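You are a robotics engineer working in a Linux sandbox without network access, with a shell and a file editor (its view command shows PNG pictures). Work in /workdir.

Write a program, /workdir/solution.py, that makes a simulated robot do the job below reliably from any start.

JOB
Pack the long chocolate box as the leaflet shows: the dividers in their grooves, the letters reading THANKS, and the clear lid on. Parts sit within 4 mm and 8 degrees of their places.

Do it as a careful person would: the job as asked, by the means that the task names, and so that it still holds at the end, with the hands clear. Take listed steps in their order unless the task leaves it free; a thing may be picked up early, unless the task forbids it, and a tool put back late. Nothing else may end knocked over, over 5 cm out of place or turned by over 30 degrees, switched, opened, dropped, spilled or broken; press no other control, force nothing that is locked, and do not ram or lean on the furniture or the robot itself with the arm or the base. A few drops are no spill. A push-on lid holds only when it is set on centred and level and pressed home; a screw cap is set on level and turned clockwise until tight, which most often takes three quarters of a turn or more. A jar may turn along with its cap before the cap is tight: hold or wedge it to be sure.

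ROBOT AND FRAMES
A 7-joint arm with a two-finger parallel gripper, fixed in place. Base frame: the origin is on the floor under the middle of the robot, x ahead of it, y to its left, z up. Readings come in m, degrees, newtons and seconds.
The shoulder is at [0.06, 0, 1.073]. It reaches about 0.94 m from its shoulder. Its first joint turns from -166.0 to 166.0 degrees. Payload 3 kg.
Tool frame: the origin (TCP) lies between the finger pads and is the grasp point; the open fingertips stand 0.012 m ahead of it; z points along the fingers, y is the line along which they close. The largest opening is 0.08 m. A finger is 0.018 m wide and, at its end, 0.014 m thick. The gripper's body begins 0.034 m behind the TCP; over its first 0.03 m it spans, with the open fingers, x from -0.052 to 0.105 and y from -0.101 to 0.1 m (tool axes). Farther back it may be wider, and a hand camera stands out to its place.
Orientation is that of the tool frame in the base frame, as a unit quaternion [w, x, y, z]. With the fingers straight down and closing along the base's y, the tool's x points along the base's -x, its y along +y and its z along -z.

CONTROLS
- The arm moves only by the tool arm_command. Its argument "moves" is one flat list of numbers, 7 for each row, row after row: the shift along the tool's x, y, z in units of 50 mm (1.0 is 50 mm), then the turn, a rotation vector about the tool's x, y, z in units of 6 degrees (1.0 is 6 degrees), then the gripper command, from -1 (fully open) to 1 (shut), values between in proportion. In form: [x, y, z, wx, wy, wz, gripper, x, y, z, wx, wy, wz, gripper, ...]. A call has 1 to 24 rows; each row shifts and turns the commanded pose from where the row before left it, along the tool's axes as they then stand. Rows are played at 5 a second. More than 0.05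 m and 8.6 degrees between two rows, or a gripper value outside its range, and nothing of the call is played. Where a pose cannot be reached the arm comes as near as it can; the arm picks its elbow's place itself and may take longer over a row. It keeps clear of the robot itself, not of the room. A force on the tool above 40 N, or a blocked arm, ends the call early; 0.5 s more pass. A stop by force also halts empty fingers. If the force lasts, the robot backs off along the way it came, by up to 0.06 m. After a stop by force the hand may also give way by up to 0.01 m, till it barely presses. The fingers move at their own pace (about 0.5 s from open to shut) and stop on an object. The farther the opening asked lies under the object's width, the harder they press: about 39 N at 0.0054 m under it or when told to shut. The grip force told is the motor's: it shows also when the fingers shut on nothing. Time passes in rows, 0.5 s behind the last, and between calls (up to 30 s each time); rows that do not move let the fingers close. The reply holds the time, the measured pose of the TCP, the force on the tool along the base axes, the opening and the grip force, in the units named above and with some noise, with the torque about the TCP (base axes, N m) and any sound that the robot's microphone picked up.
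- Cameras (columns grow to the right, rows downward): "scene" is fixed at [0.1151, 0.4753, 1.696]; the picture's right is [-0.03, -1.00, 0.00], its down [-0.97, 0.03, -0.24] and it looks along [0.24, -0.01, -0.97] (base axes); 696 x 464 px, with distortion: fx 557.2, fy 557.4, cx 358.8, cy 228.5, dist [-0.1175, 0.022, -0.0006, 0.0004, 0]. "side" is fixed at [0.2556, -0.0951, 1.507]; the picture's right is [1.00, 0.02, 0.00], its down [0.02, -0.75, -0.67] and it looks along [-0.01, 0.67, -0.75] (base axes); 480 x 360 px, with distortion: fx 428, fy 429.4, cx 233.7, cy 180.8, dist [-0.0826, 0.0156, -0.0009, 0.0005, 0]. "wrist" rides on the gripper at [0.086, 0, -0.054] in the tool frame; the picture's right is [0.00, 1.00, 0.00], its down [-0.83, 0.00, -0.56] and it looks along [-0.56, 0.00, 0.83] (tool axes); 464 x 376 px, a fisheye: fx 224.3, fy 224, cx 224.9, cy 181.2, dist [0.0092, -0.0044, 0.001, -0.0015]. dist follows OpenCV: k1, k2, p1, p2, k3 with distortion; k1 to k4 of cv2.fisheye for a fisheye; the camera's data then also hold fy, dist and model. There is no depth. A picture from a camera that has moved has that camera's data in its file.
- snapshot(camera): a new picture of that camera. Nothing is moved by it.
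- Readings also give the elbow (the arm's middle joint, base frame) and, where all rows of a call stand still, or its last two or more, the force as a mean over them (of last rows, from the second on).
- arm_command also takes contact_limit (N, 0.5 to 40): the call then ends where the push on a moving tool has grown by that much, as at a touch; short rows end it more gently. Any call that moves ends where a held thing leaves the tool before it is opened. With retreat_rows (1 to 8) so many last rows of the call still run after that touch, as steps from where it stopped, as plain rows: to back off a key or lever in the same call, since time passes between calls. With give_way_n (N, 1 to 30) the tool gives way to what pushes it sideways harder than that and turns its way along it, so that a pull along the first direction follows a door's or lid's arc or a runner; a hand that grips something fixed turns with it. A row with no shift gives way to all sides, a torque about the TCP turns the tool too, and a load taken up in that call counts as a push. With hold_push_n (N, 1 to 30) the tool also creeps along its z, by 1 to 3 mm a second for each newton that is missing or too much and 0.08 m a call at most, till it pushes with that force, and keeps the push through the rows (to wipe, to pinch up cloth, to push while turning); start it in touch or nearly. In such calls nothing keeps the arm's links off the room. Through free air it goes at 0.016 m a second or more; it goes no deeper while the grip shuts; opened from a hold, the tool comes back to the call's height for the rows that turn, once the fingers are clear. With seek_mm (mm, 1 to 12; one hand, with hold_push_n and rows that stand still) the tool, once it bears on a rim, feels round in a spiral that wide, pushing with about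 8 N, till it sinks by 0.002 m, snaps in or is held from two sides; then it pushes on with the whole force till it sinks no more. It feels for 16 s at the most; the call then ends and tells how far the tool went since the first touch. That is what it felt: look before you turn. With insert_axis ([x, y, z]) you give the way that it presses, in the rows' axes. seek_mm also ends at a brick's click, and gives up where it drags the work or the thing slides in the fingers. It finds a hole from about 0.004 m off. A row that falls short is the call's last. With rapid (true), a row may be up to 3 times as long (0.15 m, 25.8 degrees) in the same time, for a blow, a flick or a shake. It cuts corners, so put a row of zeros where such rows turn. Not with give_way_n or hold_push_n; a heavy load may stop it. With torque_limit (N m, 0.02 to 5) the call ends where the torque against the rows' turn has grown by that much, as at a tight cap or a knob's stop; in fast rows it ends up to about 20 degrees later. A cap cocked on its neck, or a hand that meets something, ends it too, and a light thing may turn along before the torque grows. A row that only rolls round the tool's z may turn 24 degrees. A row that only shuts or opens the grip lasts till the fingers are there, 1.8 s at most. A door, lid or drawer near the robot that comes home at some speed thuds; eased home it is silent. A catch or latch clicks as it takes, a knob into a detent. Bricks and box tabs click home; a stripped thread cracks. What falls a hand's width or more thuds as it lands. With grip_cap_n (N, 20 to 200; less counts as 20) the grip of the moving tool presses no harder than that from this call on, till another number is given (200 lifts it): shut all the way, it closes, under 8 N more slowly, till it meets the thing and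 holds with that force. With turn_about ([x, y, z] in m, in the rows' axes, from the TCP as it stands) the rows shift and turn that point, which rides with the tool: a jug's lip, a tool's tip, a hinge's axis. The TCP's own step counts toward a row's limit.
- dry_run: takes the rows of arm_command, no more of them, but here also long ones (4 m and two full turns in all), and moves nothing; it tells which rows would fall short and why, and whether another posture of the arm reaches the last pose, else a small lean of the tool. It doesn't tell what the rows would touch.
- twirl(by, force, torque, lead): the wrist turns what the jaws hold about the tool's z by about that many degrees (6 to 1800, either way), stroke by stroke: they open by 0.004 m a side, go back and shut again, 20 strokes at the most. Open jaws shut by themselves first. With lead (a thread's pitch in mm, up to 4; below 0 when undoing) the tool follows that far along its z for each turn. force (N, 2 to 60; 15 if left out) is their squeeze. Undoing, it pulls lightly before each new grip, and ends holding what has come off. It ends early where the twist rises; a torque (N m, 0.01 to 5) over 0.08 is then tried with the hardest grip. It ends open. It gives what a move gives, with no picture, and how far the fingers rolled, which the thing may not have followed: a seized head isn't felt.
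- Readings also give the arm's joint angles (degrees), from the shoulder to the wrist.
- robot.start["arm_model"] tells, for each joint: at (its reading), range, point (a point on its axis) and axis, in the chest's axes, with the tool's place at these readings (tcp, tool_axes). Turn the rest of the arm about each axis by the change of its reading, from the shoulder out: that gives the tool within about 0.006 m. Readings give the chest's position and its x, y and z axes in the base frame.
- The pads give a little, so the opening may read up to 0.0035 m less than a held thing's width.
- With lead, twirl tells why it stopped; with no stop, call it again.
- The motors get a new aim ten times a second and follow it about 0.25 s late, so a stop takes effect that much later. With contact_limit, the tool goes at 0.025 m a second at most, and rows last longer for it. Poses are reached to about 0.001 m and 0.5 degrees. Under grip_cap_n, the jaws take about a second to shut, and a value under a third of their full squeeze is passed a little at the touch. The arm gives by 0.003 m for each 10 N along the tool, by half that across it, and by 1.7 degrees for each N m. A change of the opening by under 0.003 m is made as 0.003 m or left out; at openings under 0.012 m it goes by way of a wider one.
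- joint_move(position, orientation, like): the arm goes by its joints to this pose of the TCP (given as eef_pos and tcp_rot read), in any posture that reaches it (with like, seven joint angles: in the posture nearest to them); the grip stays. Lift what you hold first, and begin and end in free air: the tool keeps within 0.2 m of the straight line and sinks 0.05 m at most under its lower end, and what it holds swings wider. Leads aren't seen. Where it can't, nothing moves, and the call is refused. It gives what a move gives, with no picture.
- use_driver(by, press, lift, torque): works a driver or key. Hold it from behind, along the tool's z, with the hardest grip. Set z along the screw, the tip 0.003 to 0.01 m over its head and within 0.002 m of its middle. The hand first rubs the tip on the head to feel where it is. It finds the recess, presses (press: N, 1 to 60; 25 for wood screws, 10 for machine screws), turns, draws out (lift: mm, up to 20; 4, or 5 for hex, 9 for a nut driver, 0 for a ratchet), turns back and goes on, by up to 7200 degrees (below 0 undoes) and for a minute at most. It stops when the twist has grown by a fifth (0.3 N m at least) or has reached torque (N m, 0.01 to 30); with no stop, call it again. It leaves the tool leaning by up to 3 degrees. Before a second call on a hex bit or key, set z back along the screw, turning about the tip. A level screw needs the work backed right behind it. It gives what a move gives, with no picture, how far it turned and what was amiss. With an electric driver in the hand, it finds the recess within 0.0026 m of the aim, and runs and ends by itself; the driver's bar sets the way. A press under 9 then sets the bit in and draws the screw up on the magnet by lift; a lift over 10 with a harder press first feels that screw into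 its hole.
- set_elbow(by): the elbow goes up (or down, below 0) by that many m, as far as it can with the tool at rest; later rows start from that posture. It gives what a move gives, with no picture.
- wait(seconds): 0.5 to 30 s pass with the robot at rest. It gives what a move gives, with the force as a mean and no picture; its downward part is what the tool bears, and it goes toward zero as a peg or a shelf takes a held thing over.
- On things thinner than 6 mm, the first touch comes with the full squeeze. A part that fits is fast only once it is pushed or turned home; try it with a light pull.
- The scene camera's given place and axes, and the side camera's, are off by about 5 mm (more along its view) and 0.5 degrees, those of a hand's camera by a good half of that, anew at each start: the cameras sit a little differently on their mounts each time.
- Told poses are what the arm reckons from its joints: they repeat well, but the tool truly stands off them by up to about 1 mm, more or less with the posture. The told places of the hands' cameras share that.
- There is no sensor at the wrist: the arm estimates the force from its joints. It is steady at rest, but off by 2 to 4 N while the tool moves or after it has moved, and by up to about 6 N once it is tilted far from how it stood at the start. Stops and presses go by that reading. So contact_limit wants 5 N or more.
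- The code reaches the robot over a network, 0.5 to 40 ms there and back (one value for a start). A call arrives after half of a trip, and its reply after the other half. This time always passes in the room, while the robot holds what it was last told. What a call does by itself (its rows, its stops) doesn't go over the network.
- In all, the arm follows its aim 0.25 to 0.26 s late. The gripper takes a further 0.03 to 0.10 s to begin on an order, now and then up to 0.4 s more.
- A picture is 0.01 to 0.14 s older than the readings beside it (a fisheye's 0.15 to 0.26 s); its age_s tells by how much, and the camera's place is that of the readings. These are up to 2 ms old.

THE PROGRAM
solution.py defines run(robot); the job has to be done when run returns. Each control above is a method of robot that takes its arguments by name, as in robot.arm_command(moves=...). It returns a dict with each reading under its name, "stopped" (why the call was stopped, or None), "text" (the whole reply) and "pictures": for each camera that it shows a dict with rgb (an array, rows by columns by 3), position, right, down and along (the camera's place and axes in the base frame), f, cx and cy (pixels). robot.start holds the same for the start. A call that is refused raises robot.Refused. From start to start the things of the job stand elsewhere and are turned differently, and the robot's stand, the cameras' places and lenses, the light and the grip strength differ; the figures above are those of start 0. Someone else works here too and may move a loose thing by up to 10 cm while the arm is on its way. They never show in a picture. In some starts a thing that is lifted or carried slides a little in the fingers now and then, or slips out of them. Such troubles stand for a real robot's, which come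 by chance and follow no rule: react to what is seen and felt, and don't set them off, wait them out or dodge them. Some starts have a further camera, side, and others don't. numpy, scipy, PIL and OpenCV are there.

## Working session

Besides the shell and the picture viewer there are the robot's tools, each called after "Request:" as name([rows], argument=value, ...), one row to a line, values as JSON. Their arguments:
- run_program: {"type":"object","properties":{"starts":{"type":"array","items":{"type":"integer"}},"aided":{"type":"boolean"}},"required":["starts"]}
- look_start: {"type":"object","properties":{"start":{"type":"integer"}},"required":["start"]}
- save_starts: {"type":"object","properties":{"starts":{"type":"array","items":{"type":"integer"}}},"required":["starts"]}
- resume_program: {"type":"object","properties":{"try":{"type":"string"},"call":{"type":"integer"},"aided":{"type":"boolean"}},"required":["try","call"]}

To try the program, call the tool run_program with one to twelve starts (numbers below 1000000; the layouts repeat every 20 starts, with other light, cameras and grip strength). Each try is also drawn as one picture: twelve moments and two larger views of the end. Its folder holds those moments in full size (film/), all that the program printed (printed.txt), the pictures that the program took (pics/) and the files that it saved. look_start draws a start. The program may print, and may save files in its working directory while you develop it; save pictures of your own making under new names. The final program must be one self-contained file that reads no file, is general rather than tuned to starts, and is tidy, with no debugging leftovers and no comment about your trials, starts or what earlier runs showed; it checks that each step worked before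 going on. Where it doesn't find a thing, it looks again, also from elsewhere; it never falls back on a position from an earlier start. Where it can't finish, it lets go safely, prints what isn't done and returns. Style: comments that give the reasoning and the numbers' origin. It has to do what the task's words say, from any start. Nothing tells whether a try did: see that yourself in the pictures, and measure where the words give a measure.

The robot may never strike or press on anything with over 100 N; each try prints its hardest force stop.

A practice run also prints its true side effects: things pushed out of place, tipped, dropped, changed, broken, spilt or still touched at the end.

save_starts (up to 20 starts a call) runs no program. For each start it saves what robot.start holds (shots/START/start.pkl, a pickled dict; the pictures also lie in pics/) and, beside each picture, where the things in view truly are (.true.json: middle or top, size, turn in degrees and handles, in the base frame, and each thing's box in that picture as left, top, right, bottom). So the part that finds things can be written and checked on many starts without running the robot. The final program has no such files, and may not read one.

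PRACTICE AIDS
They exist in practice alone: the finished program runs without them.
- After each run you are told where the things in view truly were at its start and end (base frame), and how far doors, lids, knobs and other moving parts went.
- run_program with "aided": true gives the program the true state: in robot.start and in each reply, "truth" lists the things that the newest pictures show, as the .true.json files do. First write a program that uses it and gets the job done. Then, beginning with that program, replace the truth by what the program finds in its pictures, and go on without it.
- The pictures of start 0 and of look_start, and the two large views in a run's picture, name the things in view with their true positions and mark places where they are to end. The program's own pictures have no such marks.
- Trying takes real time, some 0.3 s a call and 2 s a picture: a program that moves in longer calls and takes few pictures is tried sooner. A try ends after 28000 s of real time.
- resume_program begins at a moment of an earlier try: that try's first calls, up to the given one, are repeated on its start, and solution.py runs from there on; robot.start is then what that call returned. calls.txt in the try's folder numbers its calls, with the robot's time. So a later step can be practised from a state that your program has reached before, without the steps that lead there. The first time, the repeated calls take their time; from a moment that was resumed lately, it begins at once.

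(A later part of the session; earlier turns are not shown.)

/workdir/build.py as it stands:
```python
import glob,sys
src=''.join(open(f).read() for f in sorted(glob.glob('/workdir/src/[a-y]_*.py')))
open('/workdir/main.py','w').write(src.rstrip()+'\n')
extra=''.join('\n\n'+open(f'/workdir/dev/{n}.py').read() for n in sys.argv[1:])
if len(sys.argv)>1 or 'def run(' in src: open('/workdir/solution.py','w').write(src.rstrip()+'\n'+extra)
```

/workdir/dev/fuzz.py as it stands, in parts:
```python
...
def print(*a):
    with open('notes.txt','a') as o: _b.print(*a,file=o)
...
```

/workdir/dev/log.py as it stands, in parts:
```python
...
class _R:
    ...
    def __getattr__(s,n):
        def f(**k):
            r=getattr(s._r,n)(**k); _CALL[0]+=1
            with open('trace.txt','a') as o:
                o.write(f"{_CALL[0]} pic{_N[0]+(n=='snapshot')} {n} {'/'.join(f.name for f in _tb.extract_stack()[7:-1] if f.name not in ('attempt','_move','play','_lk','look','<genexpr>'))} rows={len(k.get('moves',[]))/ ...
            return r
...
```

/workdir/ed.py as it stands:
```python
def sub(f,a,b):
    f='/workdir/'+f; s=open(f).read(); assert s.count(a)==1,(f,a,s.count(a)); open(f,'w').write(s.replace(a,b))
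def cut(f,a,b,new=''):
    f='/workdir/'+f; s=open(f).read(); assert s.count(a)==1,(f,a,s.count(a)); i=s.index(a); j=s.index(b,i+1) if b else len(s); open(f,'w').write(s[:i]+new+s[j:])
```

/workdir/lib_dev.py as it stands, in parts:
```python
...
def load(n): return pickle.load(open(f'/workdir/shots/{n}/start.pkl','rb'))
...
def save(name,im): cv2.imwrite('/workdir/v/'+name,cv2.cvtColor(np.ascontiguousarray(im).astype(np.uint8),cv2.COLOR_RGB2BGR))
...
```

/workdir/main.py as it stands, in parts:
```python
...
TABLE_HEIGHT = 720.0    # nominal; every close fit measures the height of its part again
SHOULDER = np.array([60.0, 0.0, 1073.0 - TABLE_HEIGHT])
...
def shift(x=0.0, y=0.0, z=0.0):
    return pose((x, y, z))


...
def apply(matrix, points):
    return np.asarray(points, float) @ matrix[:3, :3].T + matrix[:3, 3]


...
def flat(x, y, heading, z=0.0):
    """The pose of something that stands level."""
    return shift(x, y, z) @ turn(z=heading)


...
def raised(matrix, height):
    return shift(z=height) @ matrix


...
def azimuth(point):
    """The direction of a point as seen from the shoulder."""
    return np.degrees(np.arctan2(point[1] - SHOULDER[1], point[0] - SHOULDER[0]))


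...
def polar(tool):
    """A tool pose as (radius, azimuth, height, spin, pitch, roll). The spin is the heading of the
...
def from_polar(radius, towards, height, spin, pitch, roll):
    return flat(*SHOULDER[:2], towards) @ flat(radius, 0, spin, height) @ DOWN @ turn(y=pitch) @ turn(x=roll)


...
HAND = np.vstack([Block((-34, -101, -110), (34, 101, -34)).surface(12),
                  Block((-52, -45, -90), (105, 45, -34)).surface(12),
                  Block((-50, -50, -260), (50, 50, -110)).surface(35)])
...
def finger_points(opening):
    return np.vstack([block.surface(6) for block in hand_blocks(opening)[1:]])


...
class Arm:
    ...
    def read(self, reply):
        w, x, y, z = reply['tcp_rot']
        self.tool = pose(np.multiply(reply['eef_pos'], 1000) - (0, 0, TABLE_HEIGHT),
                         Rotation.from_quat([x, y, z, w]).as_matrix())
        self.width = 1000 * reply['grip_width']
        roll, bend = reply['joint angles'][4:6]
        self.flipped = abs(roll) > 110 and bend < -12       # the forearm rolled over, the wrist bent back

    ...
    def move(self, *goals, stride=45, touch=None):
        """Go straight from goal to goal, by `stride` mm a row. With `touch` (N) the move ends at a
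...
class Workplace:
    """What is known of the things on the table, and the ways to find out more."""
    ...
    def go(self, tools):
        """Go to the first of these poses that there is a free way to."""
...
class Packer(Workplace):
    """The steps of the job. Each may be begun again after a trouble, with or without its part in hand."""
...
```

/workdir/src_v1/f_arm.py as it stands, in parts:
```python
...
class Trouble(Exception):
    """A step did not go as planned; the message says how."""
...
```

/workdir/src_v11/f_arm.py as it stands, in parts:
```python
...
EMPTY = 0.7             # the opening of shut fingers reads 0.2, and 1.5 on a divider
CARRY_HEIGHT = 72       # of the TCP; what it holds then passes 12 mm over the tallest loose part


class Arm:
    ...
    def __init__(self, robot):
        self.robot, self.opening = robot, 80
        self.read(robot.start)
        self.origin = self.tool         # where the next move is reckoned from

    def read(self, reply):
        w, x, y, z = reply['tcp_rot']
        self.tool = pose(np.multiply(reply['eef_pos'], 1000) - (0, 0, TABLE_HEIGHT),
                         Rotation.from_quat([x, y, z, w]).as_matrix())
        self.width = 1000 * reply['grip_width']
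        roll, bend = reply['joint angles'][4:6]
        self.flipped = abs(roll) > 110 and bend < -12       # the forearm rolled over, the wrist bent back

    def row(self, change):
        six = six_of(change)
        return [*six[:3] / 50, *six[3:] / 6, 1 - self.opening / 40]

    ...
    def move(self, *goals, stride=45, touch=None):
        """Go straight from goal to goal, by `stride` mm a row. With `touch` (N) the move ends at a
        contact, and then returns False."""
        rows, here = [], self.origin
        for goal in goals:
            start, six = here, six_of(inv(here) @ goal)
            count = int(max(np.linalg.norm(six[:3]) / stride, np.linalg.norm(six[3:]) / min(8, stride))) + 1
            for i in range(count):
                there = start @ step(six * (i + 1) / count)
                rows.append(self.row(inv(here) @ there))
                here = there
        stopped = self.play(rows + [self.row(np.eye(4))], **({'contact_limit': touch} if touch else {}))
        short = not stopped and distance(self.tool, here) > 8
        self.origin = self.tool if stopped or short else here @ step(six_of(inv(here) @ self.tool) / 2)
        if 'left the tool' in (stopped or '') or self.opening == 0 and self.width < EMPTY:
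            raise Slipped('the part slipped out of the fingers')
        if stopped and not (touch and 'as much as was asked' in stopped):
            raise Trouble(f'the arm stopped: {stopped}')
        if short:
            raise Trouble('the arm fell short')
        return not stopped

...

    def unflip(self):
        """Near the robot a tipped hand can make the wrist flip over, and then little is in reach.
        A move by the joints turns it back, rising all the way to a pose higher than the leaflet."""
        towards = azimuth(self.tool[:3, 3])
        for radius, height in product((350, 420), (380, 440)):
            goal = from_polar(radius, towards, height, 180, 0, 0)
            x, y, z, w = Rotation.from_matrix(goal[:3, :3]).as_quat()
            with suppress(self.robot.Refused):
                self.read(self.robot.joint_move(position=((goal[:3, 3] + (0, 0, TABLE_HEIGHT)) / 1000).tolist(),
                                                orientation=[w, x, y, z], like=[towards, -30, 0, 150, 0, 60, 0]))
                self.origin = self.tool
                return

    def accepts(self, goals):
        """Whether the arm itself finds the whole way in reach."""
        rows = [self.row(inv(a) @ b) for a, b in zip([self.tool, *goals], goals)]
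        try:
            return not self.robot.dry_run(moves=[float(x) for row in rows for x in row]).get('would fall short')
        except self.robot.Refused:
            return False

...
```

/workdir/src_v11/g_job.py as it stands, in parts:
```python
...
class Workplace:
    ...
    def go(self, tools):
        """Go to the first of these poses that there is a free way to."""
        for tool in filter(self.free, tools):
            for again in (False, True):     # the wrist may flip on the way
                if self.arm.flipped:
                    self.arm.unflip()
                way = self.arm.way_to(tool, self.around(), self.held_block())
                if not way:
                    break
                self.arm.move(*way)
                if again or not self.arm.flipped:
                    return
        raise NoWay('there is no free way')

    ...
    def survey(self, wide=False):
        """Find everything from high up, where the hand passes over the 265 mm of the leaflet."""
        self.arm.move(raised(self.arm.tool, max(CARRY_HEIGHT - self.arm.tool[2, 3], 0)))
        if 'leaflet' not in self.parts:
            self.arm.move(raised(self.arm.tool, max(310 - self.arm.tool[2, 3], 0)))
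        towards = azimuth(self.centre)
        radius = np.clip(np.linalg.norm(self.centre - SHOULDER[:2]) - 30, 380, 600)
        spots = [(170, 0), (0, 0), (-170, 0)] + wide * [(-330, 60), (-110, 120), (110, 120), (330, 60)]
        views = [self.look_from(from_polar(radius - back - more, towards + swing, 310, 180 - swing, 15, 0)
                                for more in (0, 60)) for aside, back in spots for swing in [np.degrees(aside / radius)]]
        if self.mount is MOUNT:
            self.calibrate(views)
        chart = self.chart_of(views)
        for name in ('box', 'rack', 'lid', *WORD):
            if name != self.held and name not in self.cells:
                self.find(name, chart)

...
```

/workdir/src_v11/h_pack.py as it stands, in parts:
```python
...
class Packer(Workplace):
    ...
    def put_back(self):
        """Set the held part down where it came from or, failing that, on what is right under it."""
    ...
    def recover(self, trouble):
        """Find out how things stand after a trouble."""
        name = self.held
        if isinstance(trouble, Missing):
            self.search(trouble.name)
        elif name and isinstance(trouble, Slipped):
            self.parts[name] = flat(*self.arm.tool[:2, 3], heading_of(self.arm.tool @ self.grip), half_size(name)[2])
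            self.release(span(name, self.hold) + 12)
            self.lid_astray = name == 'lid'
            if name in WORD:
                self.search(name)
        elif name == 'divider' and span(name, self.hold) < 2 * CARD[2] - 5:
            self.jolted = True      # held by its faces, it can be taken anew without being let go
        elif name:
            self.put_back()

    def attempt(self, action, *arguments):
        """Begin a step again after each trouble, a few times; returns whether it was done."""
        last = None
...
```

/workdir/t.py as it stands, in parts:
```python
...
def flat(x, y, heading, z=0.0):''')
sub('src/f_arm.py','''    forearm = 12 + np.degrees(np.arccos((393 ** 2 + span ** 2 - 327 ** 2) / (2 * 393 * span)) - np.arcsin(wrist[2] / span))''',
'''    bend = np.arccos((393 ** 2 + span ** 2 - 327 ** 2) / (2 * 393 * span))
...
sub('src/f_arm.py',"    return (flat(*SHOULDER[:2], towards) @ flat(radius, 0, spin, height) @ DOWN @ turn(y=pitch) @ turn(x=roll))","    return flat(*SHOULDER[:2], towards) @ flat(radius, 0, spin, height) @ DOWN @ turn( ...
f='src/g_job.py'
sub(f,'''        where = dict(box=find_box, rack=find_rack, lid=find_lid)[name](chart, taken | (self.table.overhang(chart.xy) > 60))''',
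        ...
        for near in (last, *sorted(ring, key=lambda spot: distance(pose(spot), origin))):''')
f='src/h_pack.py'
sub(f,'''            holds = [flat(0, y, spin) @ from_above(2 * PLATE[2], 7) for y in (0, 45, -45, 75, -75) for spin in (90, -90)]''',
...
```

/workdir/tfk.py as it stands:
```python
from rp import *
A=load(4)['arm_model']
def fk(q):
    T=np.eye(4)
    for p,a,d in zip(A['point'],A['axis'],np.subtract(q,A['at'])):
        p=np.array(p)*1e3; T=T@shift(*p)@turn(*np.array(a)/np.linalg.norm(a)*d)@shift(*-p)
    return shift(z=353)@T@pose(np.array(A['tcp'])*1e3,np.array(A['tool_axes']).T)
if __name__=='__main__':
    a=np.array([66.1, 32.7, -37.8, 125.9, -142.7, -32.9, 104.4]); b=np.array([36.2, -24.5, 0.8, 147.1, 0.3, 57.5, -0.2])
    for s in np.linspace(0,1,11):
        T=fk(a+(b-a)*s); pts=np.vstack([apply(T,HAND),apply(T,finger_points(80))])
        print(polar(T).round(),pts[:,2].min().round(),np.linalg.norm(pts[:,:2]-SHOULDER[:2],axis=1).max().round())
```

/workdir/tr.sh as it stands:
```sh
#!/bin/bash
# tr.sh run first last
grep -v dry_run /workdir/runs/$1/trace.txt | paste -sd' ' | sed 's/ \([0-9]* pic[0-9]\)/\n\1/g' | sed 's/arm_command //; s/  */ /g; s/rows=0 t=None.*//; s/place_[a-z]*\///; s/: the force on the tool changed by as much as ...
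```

```bash
cd /workdir && cat > tst2.py <<'E'
from tfk import *
print(A['range'])
for n in (42,262,302,422,371,392,35,54,376):
    s=pickle.load(open(f'shots/{n}/start.pkl','rb')); a=np.array(s['joint angles'])
    class R: start=s
    w=Workplace(R); t=azimuth(w.arm.tool[:3,3])
    b=np.array([t,-38,0,150,0,68,0])
    print(n,a,polar(fk(b)).round())
    for u in np.linspace(0,1,6):
        T=fk(a+(b-a)*u); pts=np.vstack([apply(T,HAND),apply(T,finger_points(80))])
        if n in (42,262): print('   ',polar(T).round(),pts[:,2].min().round(),np.linalg.norm(pts[:,:2]-SHOULDER[:2],axis=1).max().round())
E
python tst2.py
```

```text
[[-164.0, 164.0], [-99.0, 99.0], [-164.0, 164.0], [6.0, 174.0], [-164.0, 164.0], [-33.0, 179.0], [-209.0, 119.0]]
42 [  14.2   42.6  109.1  147.1  -47.5   60.1 -202.1] [345. 123. 378. 180.   0.  -0.]
    [414. 123. 254.  57.   0.  -0.] 242.0 518.0
    [354. 123. 153. 373. -22.  -3.] 135.0 503.0
    [324. 117. 139. 327. -13. -33.] 99.0 511.0
    [336. 113. 194. 288.  19. -30.] 155.0 498.0
    [350. 116. 284. 230.  22.   1.] 268.0 485.0
    [345. 123. 378. 180.   0.  -0.] 366.0 400.0
262 [ 53.2 -40.4  60.4 139.4  37.4  68.3  90.7] [345. 120. 378. 180.   0.  -0.]
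    [431. 120. 332.  60.   0.   0.] 320.0 536.0
    [410. 121. 365.  83.  -1.  -2.] 351.0 514.0
    [390. 121. 387. 106.  -3.  -2.] 373.0 494.0
    [371. 121. 397. 130.  -3.  -1.] 383.0 470.0
    [357. 121. 393. 155.  -2.  -0.] 381.0 436.0
    [345. 120. 378. 180.   0.  -0.] 366.0 400.0
302 [ 50.8 -40.4  64.1 139.3  39.3  66.8  90.4] [345. 121. 378. 180.   0.  -0.]
422 [ 82.8  -6.5  31.8 128.    4.   57.6 112.3] [345. 115. 378. 180.   0.  -0.]
371 [ 83.6  -3.8  29.2 131.3   2.3  52.  111.2] [345. 113. 378. 180.   0.  -0.]
392 [111.5 -13.4   2.9 148.2   0.9  45.1 113.6] [345. 114. 378. 180.   0.  -0.]
35 [ 77.8 -24.8  27.9 144.3  13.2  58.6  96.4] [345. 107. 378. 180.   0.  -0.]
54 [ 32.3 -15.5  68.5 129.4  17.1  57.5  90.8] [345. 103. 378. 180.   0.  -0.]
376 [ 34.  -24.  -70.2 138.7 -28.5  53.4 -16.6] [345. -38. 378. 180.   0.  -0.]
```

```bash
cd /workdir && python - <<'E'
from ed import *
f='src/f_arm.py'
sub(f,"""        self.flipped = abs(roll) > 110 and bend < -12       # the forearm rolled over, the wrist bent back
""","""        flipped = abs(roll) > 110 and bend < -12        # the forearm rolled over, the wrist bent back
        self.twisted = flipped or not 72 < polar(self.tool)[3] < 395
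""")
sub(f,'''    def unflip(self):
        """Near the robot a tipped hand can make the wrist flip over, and then little is in reach.
        A move by the joints turns it back, rising all the way to a pose higher than the leaflet."""''','''    def untwist(self):
        """Little is in reach once the wrist has flipped over, as a tipped hand near the robot can make
        it, or once the elbow has swung out for a spin beyond the last joint's stop. A move by the
        joints sets that right, rising all the way to a pose higher than the leaflet."""''')
f='src/g_job.py'
sub(f,"""                if self.arm.flipped:
                    self.arm.unflip()""","""                if self.arm.twisted:
                    self.arm.untwist()""")
sub(f,"again or not self.arm.flipped","again or not self.arm.twisted")
sub('src/h_pack.py',"""        elif name:
            self.put_back()
""","""        elif name:
            self.put_back()
        elif isinstance(trouble, NoWay) and self.arm.tool[2, 3] > 300:      # up there, only its posture hinders it
            self.arm.untwist()
""")
E
grep -n "flipped\|unflip" src/*.py; awk 'length>120{print FILENAME": "FNR}' src/*.py; python build.py log
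```

```text
src/f_arm.py:96:        flipped = abs(roll) > 110 and bend < -12        # the forearm rolled over, the wrist bent back
src/f_arm.py:97:        self.twisted = flipped or not 72 < polar(self.tool)[3] < 395
src/f_arm.py:144:        """Little is in reach once the wrist has flipped over, as a tipped hand near the robot can make
```

Request:
run_program(starts=[42,262,422,376])

```text
start 42: the program ran to its end; ended at 22 s after 298 calls; force stops 0; side effects: none; picture: runs/057_start42/film.png
truly, at the start (base frame, m): long chocolate box middle [0.061, 0.703, 0.729], turned 57.0 degrees; card divider middle [0.105, 0.545, 0.743], turned -32.0 degrees; card divider middle [0.124, 0.576, 0.743], turned -32.0 degrees; card divider middle [0.144, 0.606, 0.743], turned -32.0 degrees; card divider middle [0.163, 0.637, 0.743], turned -32.0 degrees; card divider middle [0.182, 0.667, 0.743], turned -32.0 degrees; pink letter chocolate middle [0.232, 0.572, 0.732], turned 83.0 degrees; yellow letter chocolate middle [0.45, 0.281, 0.738], turned 99.0 degrees; green letter chocolate middle [0.312, 0.5, 0.732], turned 11.0 degrees; blue letter chocolate middle [0.268, 0.378, 0.732], turned -72.0 degrees; orange letter chocolate middle [0.231, 0.429, 0.732], turned 36.0 degrees; purple letter chocolate middle [0.547, 0.508, 0.732], turned -171.0 degrees; clear chocolate box lid middle [0.363, 0.622, 0.736], turned -42.0 degrees
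truly, at the end (base frame, m): long chocolate box middle [0.061, 0.703, 0.729], turned 57.0 degrees; card divider middle [0.105, 0.545, 0.743], turned -32.0 degrees; card divider middle [0.124, 0.576, 0.743], turned -32.0 degrees; card divider middle [0.144, 0.606, 0.743], turned -32.0 degrees; card divider middle [0.163, 0.637, 0.743], turned -32.0 degrees; card divider middle [0.182, 0.667, 0.743], turned -32.0 degrees; pink letter chocolate middle [0.232, 0.572, 0.732], turned 83.0 degrees; yellow letter chocolate middle [0.45, 0.281, 0.738], turned 99.0 degrees; green letter chocolate middle [0.312, 0.5, 0.732], turned 11.0 degrees; blue letter chocolate middle [0.268, 0.378, 0.732], turned -72.0 degrees; orange letter chocolate middle [0.231, 0.429, 0.732], turned 36.0 degrees; purple letter chocolate middle [0.547, 0.508, 0.732], turned -171.0 degrees; clear chocolate box lid middle [0.363, 0.622, 0.736], turned -42.0 degrees
Trouble: there is no free way.
Trouble: there is no free way.
Trouble: there is no free way.
Trouble: there is no free way.
Trouble: there is no free way.
Trouble: there is no free way.
Trouble: there is no free way.
Trouble: there is no free way.
Trouble: there is no free way.
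Trouble: there is no free way.
Not done: anything, since the parts were not found.

start 262: the program ran to its end; ended at 28 s after 298 calls; force stops 0; side effects: none; picture: runs/057_start262/film.png
truly, at the start (base frame, m): long chocolate box middle [0.061, 0.703, 0.729], turned 57.0 degrees; card divider middle [0.105, 0.545, 0.743], turned -32.0 degrees; card divider middle [0.124, 0.576, 0.743], turned -32.0 degrees; card divider middle [0.143, 0.606, 0.743], turned -32.0 degrees; card divider middle [0.163, 0.637, 0.743], turned -32.0 degrees; card divider middle [0.182, 0.667, 0.743], turned -32.0 degrees; pink letter chocolate middle [0.231, 0.572, 0.732], turned 83.0 degrees; yellow letter chocolate middle [0.449, 0.281, 0.738], turned 99.0 degrees; green letter chocolate middle [0.312, 0.501, 0.732], turned 12.0 degrees; blue letter chocolate middle [0.268, 0.378, 0.732], turned -72.0 degrees; orange letter chocolate middle [0.231, 0.429, 0.732], turned 36.0 degrees; purple letter chocolate middle [0.547, 0.508, 0.732], turned -171.0 degrees; clear chocolate box lid middle [0.363, 0.622, 0.736], turned -42.0 degrees
truly, at the end (base frame, m): long chocolate box middle [0.061, 0.703, 0.729], turned 57.0 degrees; card divider middle [0.105, 0.545, 0.743], turned -32.0 degrees; card divider middle [0.124, 0.576, 0.743], turned -32.0 degrees; card divider middle [0.143, 0.606, 0.743], turned -32.0 degrees; card divider middle [0.163, 0.637, 0.743], turned -32.0 degrees; card divider middle [0.182, 0.667, 0.743], turned -32.0 degrees; pink letter chocolate middle [0.231, 0.572, 0.732], turned 83.0 degrees; yellow letter chocolate middle [0.449, 0.281, 0.738], turned 99.0 degrees; green letter chocolate middle [0.312, 0.501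, 0.732], turned 12.0 degrees; blue letter chocolate middle [0.268, 0.378, 0.732], turned -72.0 degrees; orange letter chocolate middle [0.231, 0.429, 0.732], turned 36.0 degrees; purple letter chocolate middle [0.547, 0.508, 0.732], turned -171.0 degrees; clear chocolate box lid middle [0.363, 0.622, 0.736], turned -42.0 degrees
Trouble: there is no free way.
Trouble: there is no free way.
Trouble: there is no free way.
Trouble: there is no free way.
Trouble: there is no free way.
Trouble: there is no free way.
Trouble: there is no free way.
Trouble: there is no free way.
Trouble: there is no free way.
Trouble: there is no free way.
Not done: anything, since the parts were not found.

start 422: the program ran to its end; ended at 541 s after 451 calls; force stops 0; side effects: none; picture: runs/057_start422/film.png
truly, at the start (base frame, m): long chocolate box middle [0.061, 0.703, 0.729], turned 57.0 degrees; card divider middle [0.105, 0.545, 0.743], turned -32.0 degrees; card divider middle [0.124, 0.576, 0.743], turned -32.0 degrees; card divider middle [0.143, 0.606, 0.743], turned -32.0 degrees; card divider middle [0.163, 0.637, 0.743], turned -32.0 degrees; card divider middle [0.182, 0.667, 0.743], turned -32.0 degrees; pink letter chocolate middle [0.231, 0.572, 0.732], turned 83.0 degrees; yellow letter chocolate middle [0.449, 0.281, 0.738], turned 99.0 degrees; green letter chocolate middle [0.312, 0.501, 0.732], turned 12.0 degrees; blue letter chocolate middle [0.268, 0.378, 0.732], turned -72.0 degrees; orange letter chocolate middle [0.231, 0.429, 0.732], turned 36.0 degrees; purple letter chocolate middle [0.547, 0.508, 0.732], turned -171.0 degrees; clear chocolate box lid middle [0.363, 0.622, 0.736], turned -42.0 degrees
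truly, at the end (base frame, m): long chocolate box middle [0.058, 0.708, 0.729], turned 55.0 degrees; card divider middle [0.099, 0.767, 0.737], turned -35.0 degrees; card divider middle [0.078, 0.737, 0.737], turned -35.0 degrees; card divider middle [0.058, 0.708, 0.737], turned -35.0 degrees; card divider middle [0.037, 0.679, 0.737], turned -35.0 degrees; card divider middle [0.016, 0.65, 0.737], turned -35.0 degrees; pink letter chocolate middle [0.108, 0.782, 0.736], turned -125.0 degrees; yellow letter chocolate middle [0.087, 0.752, 0.736], turned -125.0 degrees; green letter chocolate middle [0.067, 0.724, 0.736], turned -125.0 degrees; blue letter chocolate middle [0.047, 0.694, 0.736], turned -125.0 degrees; orange letter chocolate middle [0.028, 0.666, 0.736], turned -125.0 degrees; purple letter chocolate middle [0.006, 0.637, 0.736], turned -125.0 degrees; clear chocolate box lid middle [0.058, 0.708, 0.74], turned 55.0 degrees; divider rack middle [0.144, 0.608, 0.729], turned -32.0 degrees; chocolate leaflet middle [0.434, 0.759, 0.853], turned -46.0 degrees
truly, parts that move: top small-parts cabinet drawer slides from 0 (shut) to 315 (open) mm: 0 at the start, 0 to 0 on the way, 0 at the end
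Trouble: the divider did not go in.
Trouble: the part slipped out of the fingers.
The box is packed.

start 376: the program ran to its end; ended at 575 s after 474 calls; force stops 0; side effects: none; picture: runs/057_start376/film.png
truly, at the start (base frame, m): long chocolate box middle [0.401, -0.257, 0.729], turned -136.0 degrees; card divider middle [0.458, 0.023, 0.743], turned -144.0 degrees; card divider middle [0.479, -0.006, 0.743], turned -144.0 degrees; card divider middle [0.5, -0.035, 0.743], turned -144.0 degrees; card divider middle [0.521, -0.064, 0.743], turned -144.0 degrees; card divider middle [0.542, -0.094, 0.743], turned -144.0 degrees; pink letter chocolate middle [0.176, -0.271, 0.732], turned -7.0 degrees; yellow letter chocolate middle [0.321, -0.239, 0.732], turned -98.0 degrees; green letter chocolate middle [0.226, -0.228, 0.732], turned -35.0 degrees; blue letter chocolate middle [0.347, -0.518, 0.732], turned 13.0 degrees; orange letter chocolate middle [0.403, -0.352, 0.732], turned 140.0 degrees; purple letter chocolate middle [0.334, -0.125, 0.732], turned -16.0 degrees; clear chocolate box lid middle [0.505, -0.334, 0.736], turned -134.0 degrees; chocolate leaflet middle [0.593, -0.471, 0.853], turned -135.0 degrees; setting board middle [0.262, -0.396, 0.724], turned -135.0 degrees; divider rack middle [0.5, -0.035, 0.729], turned -144.0 degrees
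truly, at the end (base frame, m): long chocolate box middle [0.402, -0.261, 0.729], turned -136.0 degrees; card divider middle [0.453, -0.211, 0.737], turned 134.0 degrees; card divider middle [0.427, -0.236, 0.737], turned 134.0 degrees; card divider middle [0.376, -0.285, 0.737], turned 134.0 degrees; card divider middle [0.351, -0.31, 0.737], turned 134.0 degrees; pink letter chocolate middle [0.466, -0.199, 0.736], turned -136.0 degrees; yellow letter chocolate middle [0.441, -0.224, 0.736], turned -136.0 degrees; green letter chocolate middle [0.415, -0.248, 0.736], turned -136.0 degrees; blue letter chocolate middle [0.39, -0.273, 0.736], turned 44.0 degrees; orange letter chocolate middle [0.363, -0.299, 0.736], turned -136.0 degrees; purple letter chocolate middle [0.338, -0.322, 0.736], turned 44.0 degrees; clear chocolate box lid middle [0.402, -0.26, 0.74], turned -136.0 degrees; setting board middle [0.262, -0.396, 0.724], turned -135.0 degrees; divider rack middle [0.5, -0.036, 0.729], turned -144.0 degrees; chocolate leaflet middle [0.593, -0.471, 0.853], turned -135.0 degrees
truly, parts that move: top small-parts cabinet drawer slides from 0 (shut) to 315 (open) mm: 0 at the start, 0 to 0 on the way, 0 at the end
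Trouble: the arm fell short.
Trouble: the arm fell short.
Trouble: the arm fell short.
Trouble: the arm fell short.
Trouble: the arm fell short.
Trouble: the arm fell short.
Trouble: the arm fell short.
The box is packed.
```

```bash
cd /workdir && python build.py; for s in 42 262 422; do ./tr.sh 054_start$s 3 6 | cut -c1-170; done
```

```text
grep: /workdir/runs/054_start42/trace.txt: No such file or directory
grep: /workdir/runs/054_start262/trace.txt: No such file or directory
grep: /workdir/runs/054_start422/trace.txt: No such file or directory
```

```bash
cd /workdir && ls runs | tail -6; head -8 runs/057_start262/calls.txt | cut -c1-200; head -8 runs/057_start422/calls.txt;  ./tr.sh 057_start422 3 10 | cut -c1-170; grep -m2 dry_run runs/057_start42/trace.txt | cut -c100-400; echo; awk '/miss/{gsub(/[\[\]]/," "); if ($2^2+$3^2+$4^2>40) print substr(prev,1,260), $0} {prev=$0}' runs/057_start376/trace.txt | sed 's/  */ /g'
```

```text
053_start272
053_start273
057_start262
057_start376
057_start42
057_start422
1 0.9 s arm_command
2 1.9 s arm_command
3 2.0 s dry_run
4 2.0 s dry_run
5 2.0 s dry_run
6 2.1 s dry_run
7 2.1 s dry_run
8 2.1 s dry_run
1 0.9 s arm_command
2 1.8 s arm_command
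3 1.9 s dry_run
4 5.0 s arm_command
5 5.0 s snapshot
6 5.0 s dry_run
7 7.0 s arm_command
8 7.0 s snapshot
4 pic0 survey/look_from/go rows=13 t=5.0 p=[-0.0026, 0.5211, 1.0297] f=[-0.4, 0.6, 0.0] w=0.08 J5=[2.0, 73.5] miss [-0.3 -0.5 0.2 -0. -0.1 0.1]
5 pic1 snapshot survey/look_from 
7 pic1 survey/look_from/go rows=7 t=7.0 p=[0.1655, 0.5141, 1.0302] f=[0.6, -2.1, 1.3] w=0.08 J5=[-1.8, 74.5] miss [ 0. 0.5 -0.2 -0. -0.1 0.1]
8 pic2 snapshot survey/look_from 
10 pic2 survey/look_from/go rows=7 t=8.9 p=[0.3242, 0.4541, 1.0304] f=[-0.6, -0.3, -1.4] w=0.08 J5=[-5.4, 73.8] miss [-0.5 -0. -0.5 -0. -0.1 0.1]
ld fall short: row 2, 3, 4, 5, 6, 7 (row 2: joint 2, 7 at its end (1 is at the shoulder); short by 0.011 m and 3.0 degrees; another posture of the arm reaches the last pose) 
ld fall short: row 3, 4, 5, 6, 7, 8, 9 (row 3: joint 2, 7 at its end (1 is at the shoulder); short by 0.007 m and 2.0 degrees; another posture of the arm reaches the last pose) 

177 pic38 arm_command place_letter/fetch_letter/take_letter/pick/descend/move rows=6 t=211.3 p=[0.4062, -0.1259, 0.7563] f=[-0.8, -1.5, -0.3] w=0.042 J5=[-50.9, 8.5] miss -1.5 0.8 -11.4 0.5 0.5 0.1 
190 pic41 arm_command place_letter/fetch_letter/take_letter/pick/descend/move rows=6 t=223.3 p=[0.4054, -0.1248, 0.7562] f=[0.6, 0.2, 1.5] w=0.042 J5=[-52.3, 8.3] miss -0.6 0.3 -11.3 0.2 0.5 -0. 
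203 pic44 arm_command place_letter/fetch_letter/take_letter/pick/descend/move rows=6 t=235.0 p=[0.406, -0.1258, 0.7556] f=[2.0, -1.6, 2.2] w=0.0416 J5=[-53.0, 8.2] miss -1.4 0.6 -10.8 0.1 0.4 -0.5 
216 pic47 arm_command place_letter/fetch_letter/take_letter/pick/descend/move rows=6 t=246.7 p=[0.4056, -0.1248, 0.7557] f=[1.3, 0.9, 1.2] w=0.0416 J5=[-51.8, 8.5] miss -0.3 -0.1 -10.9 0.4 0.2 0.2 
229 pic50 arm_command place_letter/fetch_letter/take_letter/pick/descend/move rows=6 t=258.8 p=[0.4065, -0.1255, 0.7517] f=[-0.6, 0.0, 1.3] w=0.0416 J5=[-52.2, 8.4] miss -0.7 0.9 -6.9 0.5 0.2 -0.1 
285 pic61 arm_command place_letter/fetch_letter/take_letter/look_over/look_from/go/move rows=22 t=329.8 p=[0.2472, -0.2517, 0.7959] f=[1.3, -2.6, 1.8] w=0.0416 J5=[-77.1, 26.3] miss 30.1 10. -0.9 -0. 0.3 0. 
297 pic63 arm_command place_letter/fetch_letter/take_letter/look_over/look_from/go/move rows=10 t=351.8 p=[0.2361, -0.2436, 0.7954] f=[1.1, -2.4, 0.7] w=0.0416 J5=[-49.2, 7.2] miss 17.4 6.2 -0.4 0.1 0.2 0.1 
309 pic65 arm_command place_letter/fetch_letter/take_letter/look_over/look_from/go/move rows=10 t=373.6 p=[0.2367, -0.2439, 0.7953] f=[-1.0, -1.2, 2.1] w=0.0416 J5=[-51.4, 8.1] miss 17.6 5.9 -0.3 0. 0. 0.1 
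```

```bash
cd /workdir && python -c "
from PIL import Image
a=[Image.open(f).convert('RGB') for f in ('shots/262/pics/000_wrist.png','shots/42/pics/000_wrist.png','runs/057_start376/film/00_0s.png')]
import glob
a.append(Image.open(sorted(glob.glob('runs/057_start42/film/*'))[0]).convert('RGB'))
im=Image.new('RGB',(1280,780))
for i,b in enumerate(a): im.paste(b,(640*(i%2),380*(i//2)))
im.save('v/a.png')"
```

```text
(no output)
```

View /workdir/v/a.png

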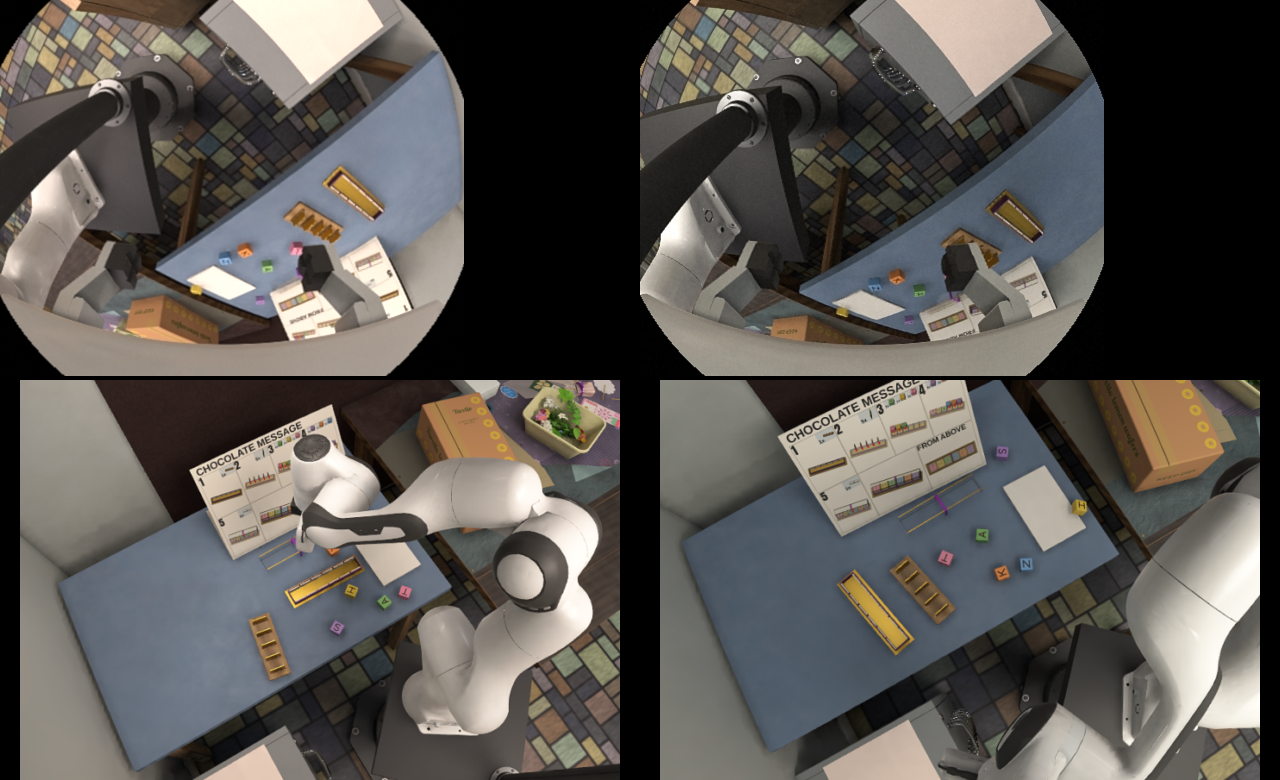

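```bash
cd /workdir && grep -l set_elbow dev/*.py; sed -i "s/J5={(r.get('joint angles') or \[0\]\*7)\[4:6\]}/J5={[round(q) for q in r.get('joint angles') or [0]]}/" dev/log.py; cat > dev/twist.py <<'E'
def run(robot):
    np.set_printoptions(suppress=True,linewidth=200)
    p=Packer(robot); arm=p.arm
    arm.move(raised(arm.tool,max(310-arm.tool[2,3],0)))
    t0=azimuth(arm.tool[:3,3]); done=False
    if arm.twisted:
      for t,(radius,height) in product((t0,100,80,60,30),((350,380),(420,440))):
        goal=from_polar(radius,t,height,180,0,0); x,y,z,w=Rotation.from_matrix(goal[:3,:3]).as_quat()
        try:
            r=robot.joint_move(position=((goal[:3,3]+(0,0,TABLE_HEIGHT))/1000).tolist(),orientation=[w,x,y,z],like=[t,-30,0,150,0,60,0])
            print('ok',t,radius,r['joint angles'],r['time_s'],r['stopped']); arm.read(r); arm.origin=arm.tool; break
        except robot.Refused as e: print(round(t),radius,str(e)[:60])
    p.go([from_polar(450,azimuth(p.centre),310,180,15,0)])
    print(robot.wait(seconds=0.5)['joint angles'])
    for k in range(2):
        try:
            r=robot.set_elbow(by=0.3); print(r['joint angles'],r['eef_pos'],r['time_s'],r['stopped'],r['text'][:90].replace('\n',' '))
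        except robot.Refused as e: print(e)
E
python build.py twist
```

```text
dev/posture.py
```

Request:
run_program(starts=[42,262,376])

```text
start 42: the program ran to its end; ended at 11 s after 9 calls; force stops 0; side effects: none; picture: runs/058_start42/film.png
truly, at the start (base frame, m): long chocolate box middle [0.061, 0.703, 0.729], turned 57.0 degrees; card divider middle [0.105, 0.545, 0.743], turned -32.0 degrees; card divider middle [0.124, 0.576, 0.743], turned -32.0 degrees; card divider middle [0.144, 0.606, 0.743], turned -32.0 degrees; card divider middle [0.163, 0.637, 0.743], turned -32.0 degrees; card divider middle [0.182, 0.667, 0.743], turned -32.0 degrees; pink letter chocolate middle [0.232, 0.572, 0.732], turned 83.0 degrees; yellow letter chocolate middle [0.45, 0.281, 0.738], turned 99.0 degrees; green letter chocolate middle [0.312, 0.5, 0.732], turned 11.0 degrees; blue letter chocolate middle [0.268, 0.378, 0.732], turned -72.0 degrees; orange letter chocolate middle [0.231, 0.429, 0.732], turned 36.0 degrees; purple letter chocolate middle [0.547, 0.508, 0.732], turned -171.0 degrees; clear chocolate box lid middle [0.363, 0.622, 0.736], turned -42.0 degrees
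truly, at the end (base frame, m): long chocolate box middle [0.061, 0.703, 0.729], turned 57.0 degrees; card divider middle [0.105, 0.545, 0.743], turned -32.0 degrees; card divider middle [0.124, 0.576, 0.743], turned -32.0 degrees; card divider middle [0.144, 0.606, 0.743], turned -32.0 degrees; card divider middle [0.163, 0.637, 0.743], turned -32.0 degrees; card divider middle [0.182, 0.667, 0.743], turned -32.0 degrees; pink letter chocolate middle [0.232, 0.572, 0.732], turned 83.0 degrees; yellow letter chocolate middle [0.45, 0.281, 0.738], turned 99.0 degrees; green letter chocolate middle [0.312, 0.5, 0.732], turned 11.0 degrees; blue letter chocolate middle [0.268, 0.378, 0.732], turned -72.0 degrees; orange letter chocolate middle [0.231, 0.429, 0.732], turned 36.0 degrees; purple letter chocolate middle [0.547, 0.508, 0.732], turned -171.0 degrees; clear chocolate box lid middle [0.363, 0.622, 0.736], turned -42.0 degrees; divider rack middle [0.144, 0.606, 0.729], turned -32.0 degrees; setting board middle [0.431, 0.368, 0.724], turned -45.0 degrees
123 350 it found no way there; nothing moved
123 420 it found no way there; nothing moved
ok 100 350 [97.5, -37.3, 2.2, 149.3, 1.4, 67.8, -1.4] 6.5 None
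[81.1, -5.4, -7.7, 128.8, -0.8, 71.6, 0.8]
[81.1, -5.4, -7.7, 128.8, -0.8, 71.6, 0.8] [0.1895, 0.4306, 1.0298] 10.7 None time_s: 10.7 eef_pos: [0.1895, 0.4306, 1.0298] tcp_rot: [-0.105, -0.59, 0.796, -0.079] for
[81.1, -5.4, -7.7, 128.8, -0.8, 71.6, 0.8] [0.1895, 0.4306, 1.0298] 11.5 None time_s: 11.5 eef_pos: [0.1895, 0.4306, 1.0298] tcp_rot: [-0.105, -0.59, 0.796, -0.079] for

start 262: the program crashed; ended at 1 s after 23 calls; force stops 0; side effects: none; picture: runs/058_start262/film.png
truly, at the start (base frame, m): long chocolate box middle [0.061, 0.703, 0.729], turned 57.0 degrees; card divider middle [0.105, 0.545, 0.743], turned -32.0 degrees; card divider middle [0.124, 0.576, 0.743], turned -32.0 degrees; card divider middle [0.143, 0.606, 0.743], turned -32.0 degrees; card divider middle [0.163, 0.637, 0.743], turned -32.0 degrees; card divider middle [0.182, 0.667, 0.743], turned -32.0 degrees; pink letter chocolate middle [0.231, 0.572, 0.732], turned 83.0 degrees; yellow letter chocolate middle [0.449, 0.281, 0.738], turned 99.0 degrees; green letter chocolate middle [0.312, 0.501, 0.732], turned 12.0 degrees; blue letter chocolate middle [0.268, 0.378, 0.732], turned -72.0 degrees; orange letter chocolate middle [0.231, 0.429, 0.732], turned 36.0 degrees; purple letter chocolate middle [0.547, 0.508, 0.732], turned -171.0 degrees; clear chocolate box lid middle [0.363, 0.622, 0.736], turned -42.0 degrees
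truly, at the end (base frame, m): long chocolate box middle [0.061, 0.703, 0.729], turned 57.0 degrees; card divider middle [0.105, 0.545, 0.743], turned -32.0 degrees; card divider middle [0.124, 0.576, 0.743], turned -32.0 degrees; card divider middle [0.143, 0.606, 0.743], turned -32.0 degrees; card divider middle [0.163, 0.637, 0.743], turned -32.0 degrees; card divider middle [0.182, 0.667, 0.743], turned -32.0 degrees; pink letter chocolate middle [0.231, 0.572, 0.732], turned 83.0 degrees; yellow letter chocolate middle [0.449, 0.281, 0.738], turned 99.0 degrees; green letter chocolate middle [0.312, 0.501, 0.732], turned 12.0 degrees; blue letter chocolate middle [0.268, 0.378, 0.732], turned -72.0 degrees; orange letter chocolate middle [0.231, 0.429, 0.732], turned 36.0 degrees; purple letter chocolate middle [0.547, 0.508, 0.732], turned -171.0 degrees; clear chocolate box lid middle [0.363, 0.622, 0.736], turned -42.0 degrees
120 350 it found no way there; nothing moved
120 420 it found no way there; nothing moved
100 350 it found no way there; nothing moved
100 420 it found no way there; nothing moved
80 350 it found no way there; nothing moved
80 420 it found no way there; nothing moved
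60 350 it found no way there; nothing moved
60 420 it found no way there; nothing moved
30 350 it found no way there; nothing moved
30 420 it found no way there; nothing moved
Traceback (most recent call last):
  File "solution.py", line 2377, in run
    p.go([from_polar(450,azimuth(p.centre),310,180,15,0)])
    ~~~~^^^^^^^^^^^^^^^^^^^^^^^^^^^^^^^^^^^^^^^^^^^^^^^^^^
  File "solution.py", line 1370, in go
    raise NoWay('there is no free way')
<run_path>.NoWay: there is no free way

start 376: the program ran to its end; ended at 6 s after 6 calls; force stops 0; side effects: none; picture: runs/058_start376/film.png
truly, at the start (base frame, m): long chocolate box middle [0.401, -0.257, 0.729], turned -136.0 degrees; card divider middle [0.458, 0.023, 0.743], turned -144.0 degrees; card divider middle [0.479, -0.006, 0.743], turned -144.0 degrees; card divider middle [0.5, -0.035, 0.743], turned -144.0 degrees; card divider middle [0.521, -0.064, 0.743], turned -144.0 degrees; card divider middle [0.542, -0.094, 0.743], turned -144.0 degrees; pink letter chocolate middle [0.176, -0.271, 0.732], turned -7.0 degrees; yellow letter chocolate middle [0.321, -0.239, 0.732], turned -98.0 degrees; green letter chocolate middle [0.226, -0.228, 0.732], turned -35.0 degrees; blue letter chocolate middle [0.347, -0.518, 0.732], turned 13.0 degrees; orange letter chocolate middle [0.403, -0.352, 0.732], turned 140.0 degrees; purple letter chocolate middle [0.334, -0.125, 0.732], turned -16.0 degrees; clear chocolate box lid middle [0.505, -0.334, 0.736], turned -134.0 degrees; chocolate leaflet middle [0.593, -0.471, 0.853], turned -135.0 degrees; setting board middle [0.262, -0.396, 0.724], turned -135.0 degrees; divider rack middle [0.5, -0.035, 0.729], turned -144.0 degrees
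truly, at the end (base frame, m): long chocolate box middle [0.401, -0.257, 0.729], turned -136.0 degrees; card divider middle [0.458, 0.023, 0.743], turned -144.0 degrees; card divider middle [0.479, -0.006, 0.743], turned -144.0 degrees; card divider middle [0.5, -0.035, 0.743], turned -144.0 degrees; card divider middle [0.521, -0.064, 0.743], turned -144.0 degrees; card divider middle [0.542, -0.094, 0.743], turned -144.0 degrees; pink letter chocolate middle [0.176, -0.271, 0.732], turned -7.0 degrees; yellow letter chocolate middle [0.321, -0.239, 0.732], turned -98.0 degrees; green letter chocolate middle [0.226, -0.228, 0.732], turned -35.0 degrees; blue letter chocolate middle [0.347, -0.518, 0.732], turned 13.0 degrees; orange letter chocolate middle [0.403, -0.352, 0.732], turned 140.0 degrees; purple letter chocolate middle [0.334, -0.125, 0.732], turned -16.0 degrees; clear chocolate box lid middle [0.505, -0.334, 0.736], turned -134.0 degrees; chocolate leaflet middle [0.593, -0.471, 0.853], turned -135.0 degrees; setting board middle [0.262, -0.396, 0.724], turned -135.0 degrees; divider rack middle [0.5, -0.035, 0.729], turned -144.0 degrees
[29.9, -14.0, -66.0, 128.6, -12.1, 72.8, 10.2]
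[17.3, -9.5, -54.6, 128.8, -7.5, 72.0, 6.2] [0.4095, -0.2829, 1.0298] 5.0 None time_s: 5.0 eef_pos: [0.4095, -0.2829, 1.0298] tcp_rot: [-0.123, 0.33, 0.935, 0.042] force
[17.4, -9.6, -54.7, 128.8, -7.5, 72.0, 6.2] [0.4095, -0.2829, 1.03] 5.8 None time_s: 5.8 eef_pos: [0.4095, -0.2829, 1.03] tcp_rot: [-0.123, 0.33, 0.935, 0.042] force:
```

```bash
cd /workdir && python build.py
```

```text
(no output)
```

```bash
cd /workdir && python - <<'E'
from ed import *
f='src/f_arm.py'
sub(f,"""        self.robot, self.opening = robot, 80
        self.read(robot.start)
""","""        self.robot, self.opening = robot, 80
        # It may begin with the upper arm turned aside or the last joint near a stop (-209, 119).
        joints = robot.start['joint angles']
        self.twisted = abs(joints[2]) > 15 or not -190 < joints[6] < 100
        self.read(robot.start)
""")
cut(f,"        flipped = abs(roll)","\n    def row(","""        self.twisted |= abs(roll) > 110 and bend < -12      # the forearm rolled over, the wrist bent back
""")
sub(f,"""        if stopped and not (touch and 'as much as was asked' in stopped):
            raise Trouble(f'the arm stopped: {stopped}')
        if short:
            raise Trouble('the arm fell short')
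""","""        if short or stopped and not (touch and 'as much as was asked' in stopped):
            self.twisted |= polar(here)[0] < 480        # this near, it is in its own way
            raise Trouble(f'the arm stopped: {stopped}' if stopped else 'the arm fell short')
""")
cut(f,"    def untwist(self):","    def accepts(",'''    def joint_move(self, radius, towards, height):
        """Go by the joints to an upright pose, with the elbow up; returns whether there was a way."""
        goal = from_polar(radius, towards, height, 180, 0, 0)
        x, y, z, w = Rotation.from_matrix(goal[:3, :3]).as_quat()
        try:
            self.read(self.robot.joint_move(position=((goal[:3, 3] + (0, 0, TABLE_HEIGHT)) / 1000).tolist(),
                                            orientation=[w, x, y, z], like=[towards, -30, 0, 150, 0, 60, 0]))
        except self.robot.Refused:
            return False
        self.origin = self.tool
        return True

    def untwist(self):
        """The arm keeps an odd posture, such as a flipped wrist, and then reaches little. A move by
        the joints sets it right, rising all the way to a pose higher than the leaflet."""
        for _ in range(3):
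            # The mast on the robot's stand is in the way beyond some 100 degrees.
            towards = float(np.clip(azimuth(self.tool[:3, 3]), -90, 90))
            if any(self.joint_move(radius, towards, height) for radius, height in product((350, 420), (380, 440))):
                break
            # No such move begins close to that mast, so step away from it first.
            steps = (shift(*flat(0, 0, share * towards)[:3, 0] * 70) @ self.tool for share in (0.5, 1, 0))
            aside = next((tool for tool in steps if tool[2, 3] > ABOVE_ALL - 10 and self.accepts([tool])), None)
            if aside is None:
                break
            self.move(aside)
        self.twisted = False

''')
sub(f,"CARRY_HEIGHT = 72       # of the TCP; what it holds then passes 12 mm over the tallest loose part\n","CARRY_HEIGHT = 72       # of the TCP; what it holds then passes 12 mm over the tallest loose part\nABOVE_ALL = 310         # from this height on it passes over the 265 mm of the leaflet too\n")
f='src/g_job.py'
sub(f,'"""Find everything from high up, where the hand passes over the 265 mm of the leaflet."""','"""Find everything from high up."""')
sub(f,"""        self.arm.move(raised(self.arm.tool, max(CARRY_HEIGHT - self.arm.tool[2, 3], 0)))
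        if 'leaflet' not in self.parts:
            self.arm.move(raised(self.arm.tool, max(310 - self.arm.tool[2, 3], 0)))
""","""        safe = CARRY_HEIGHT if 'leaflet' in self.parts else ABOVE_ALL
        self.arm.move(raised(self.arm.tool, max(safe - self.arm.tool[2, 3], 0)))
""")
sub(f,"towards + swing, 310, 180","towards + swing, ABOVE_ALL, 180")
sub('src/h_pack.py',"""        elif isinstance(trouble, NoWay) and self.arm.tool[2, 3] > 300:      # up there, only its posture hinders it
            self.arm.untwist()
""","""        elif isinstance(trouble, NoWay) and self.arm.tool[2, 3] > ABOVE_ALL - 10:
            self.arm.untwist()      # up there, nothing but its posture hinders it
""")
E
awk 'length>120{print FILENAME": "FNR}' src/*.py; sed -n '/    def go(/,/def look(/p' src/g_job.py
```

```text
    def go(self, tools):
        """Go to the first of these poses that there is a free way to."""
        for tool in filter(self.free, tools):
            for again in (False, True):     # the wrist may flip on the way
                if self.arm.twisted:
                    self.arm.untwist()
                way = self.arm.way_to(tool, self.around(), self.held_block())
                if not way:
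                    break
                self.arm.move(*way)
                if again or not self.arm.twisted:
                    return
        raise NoWay('there is no free way')

    def look(self):
```

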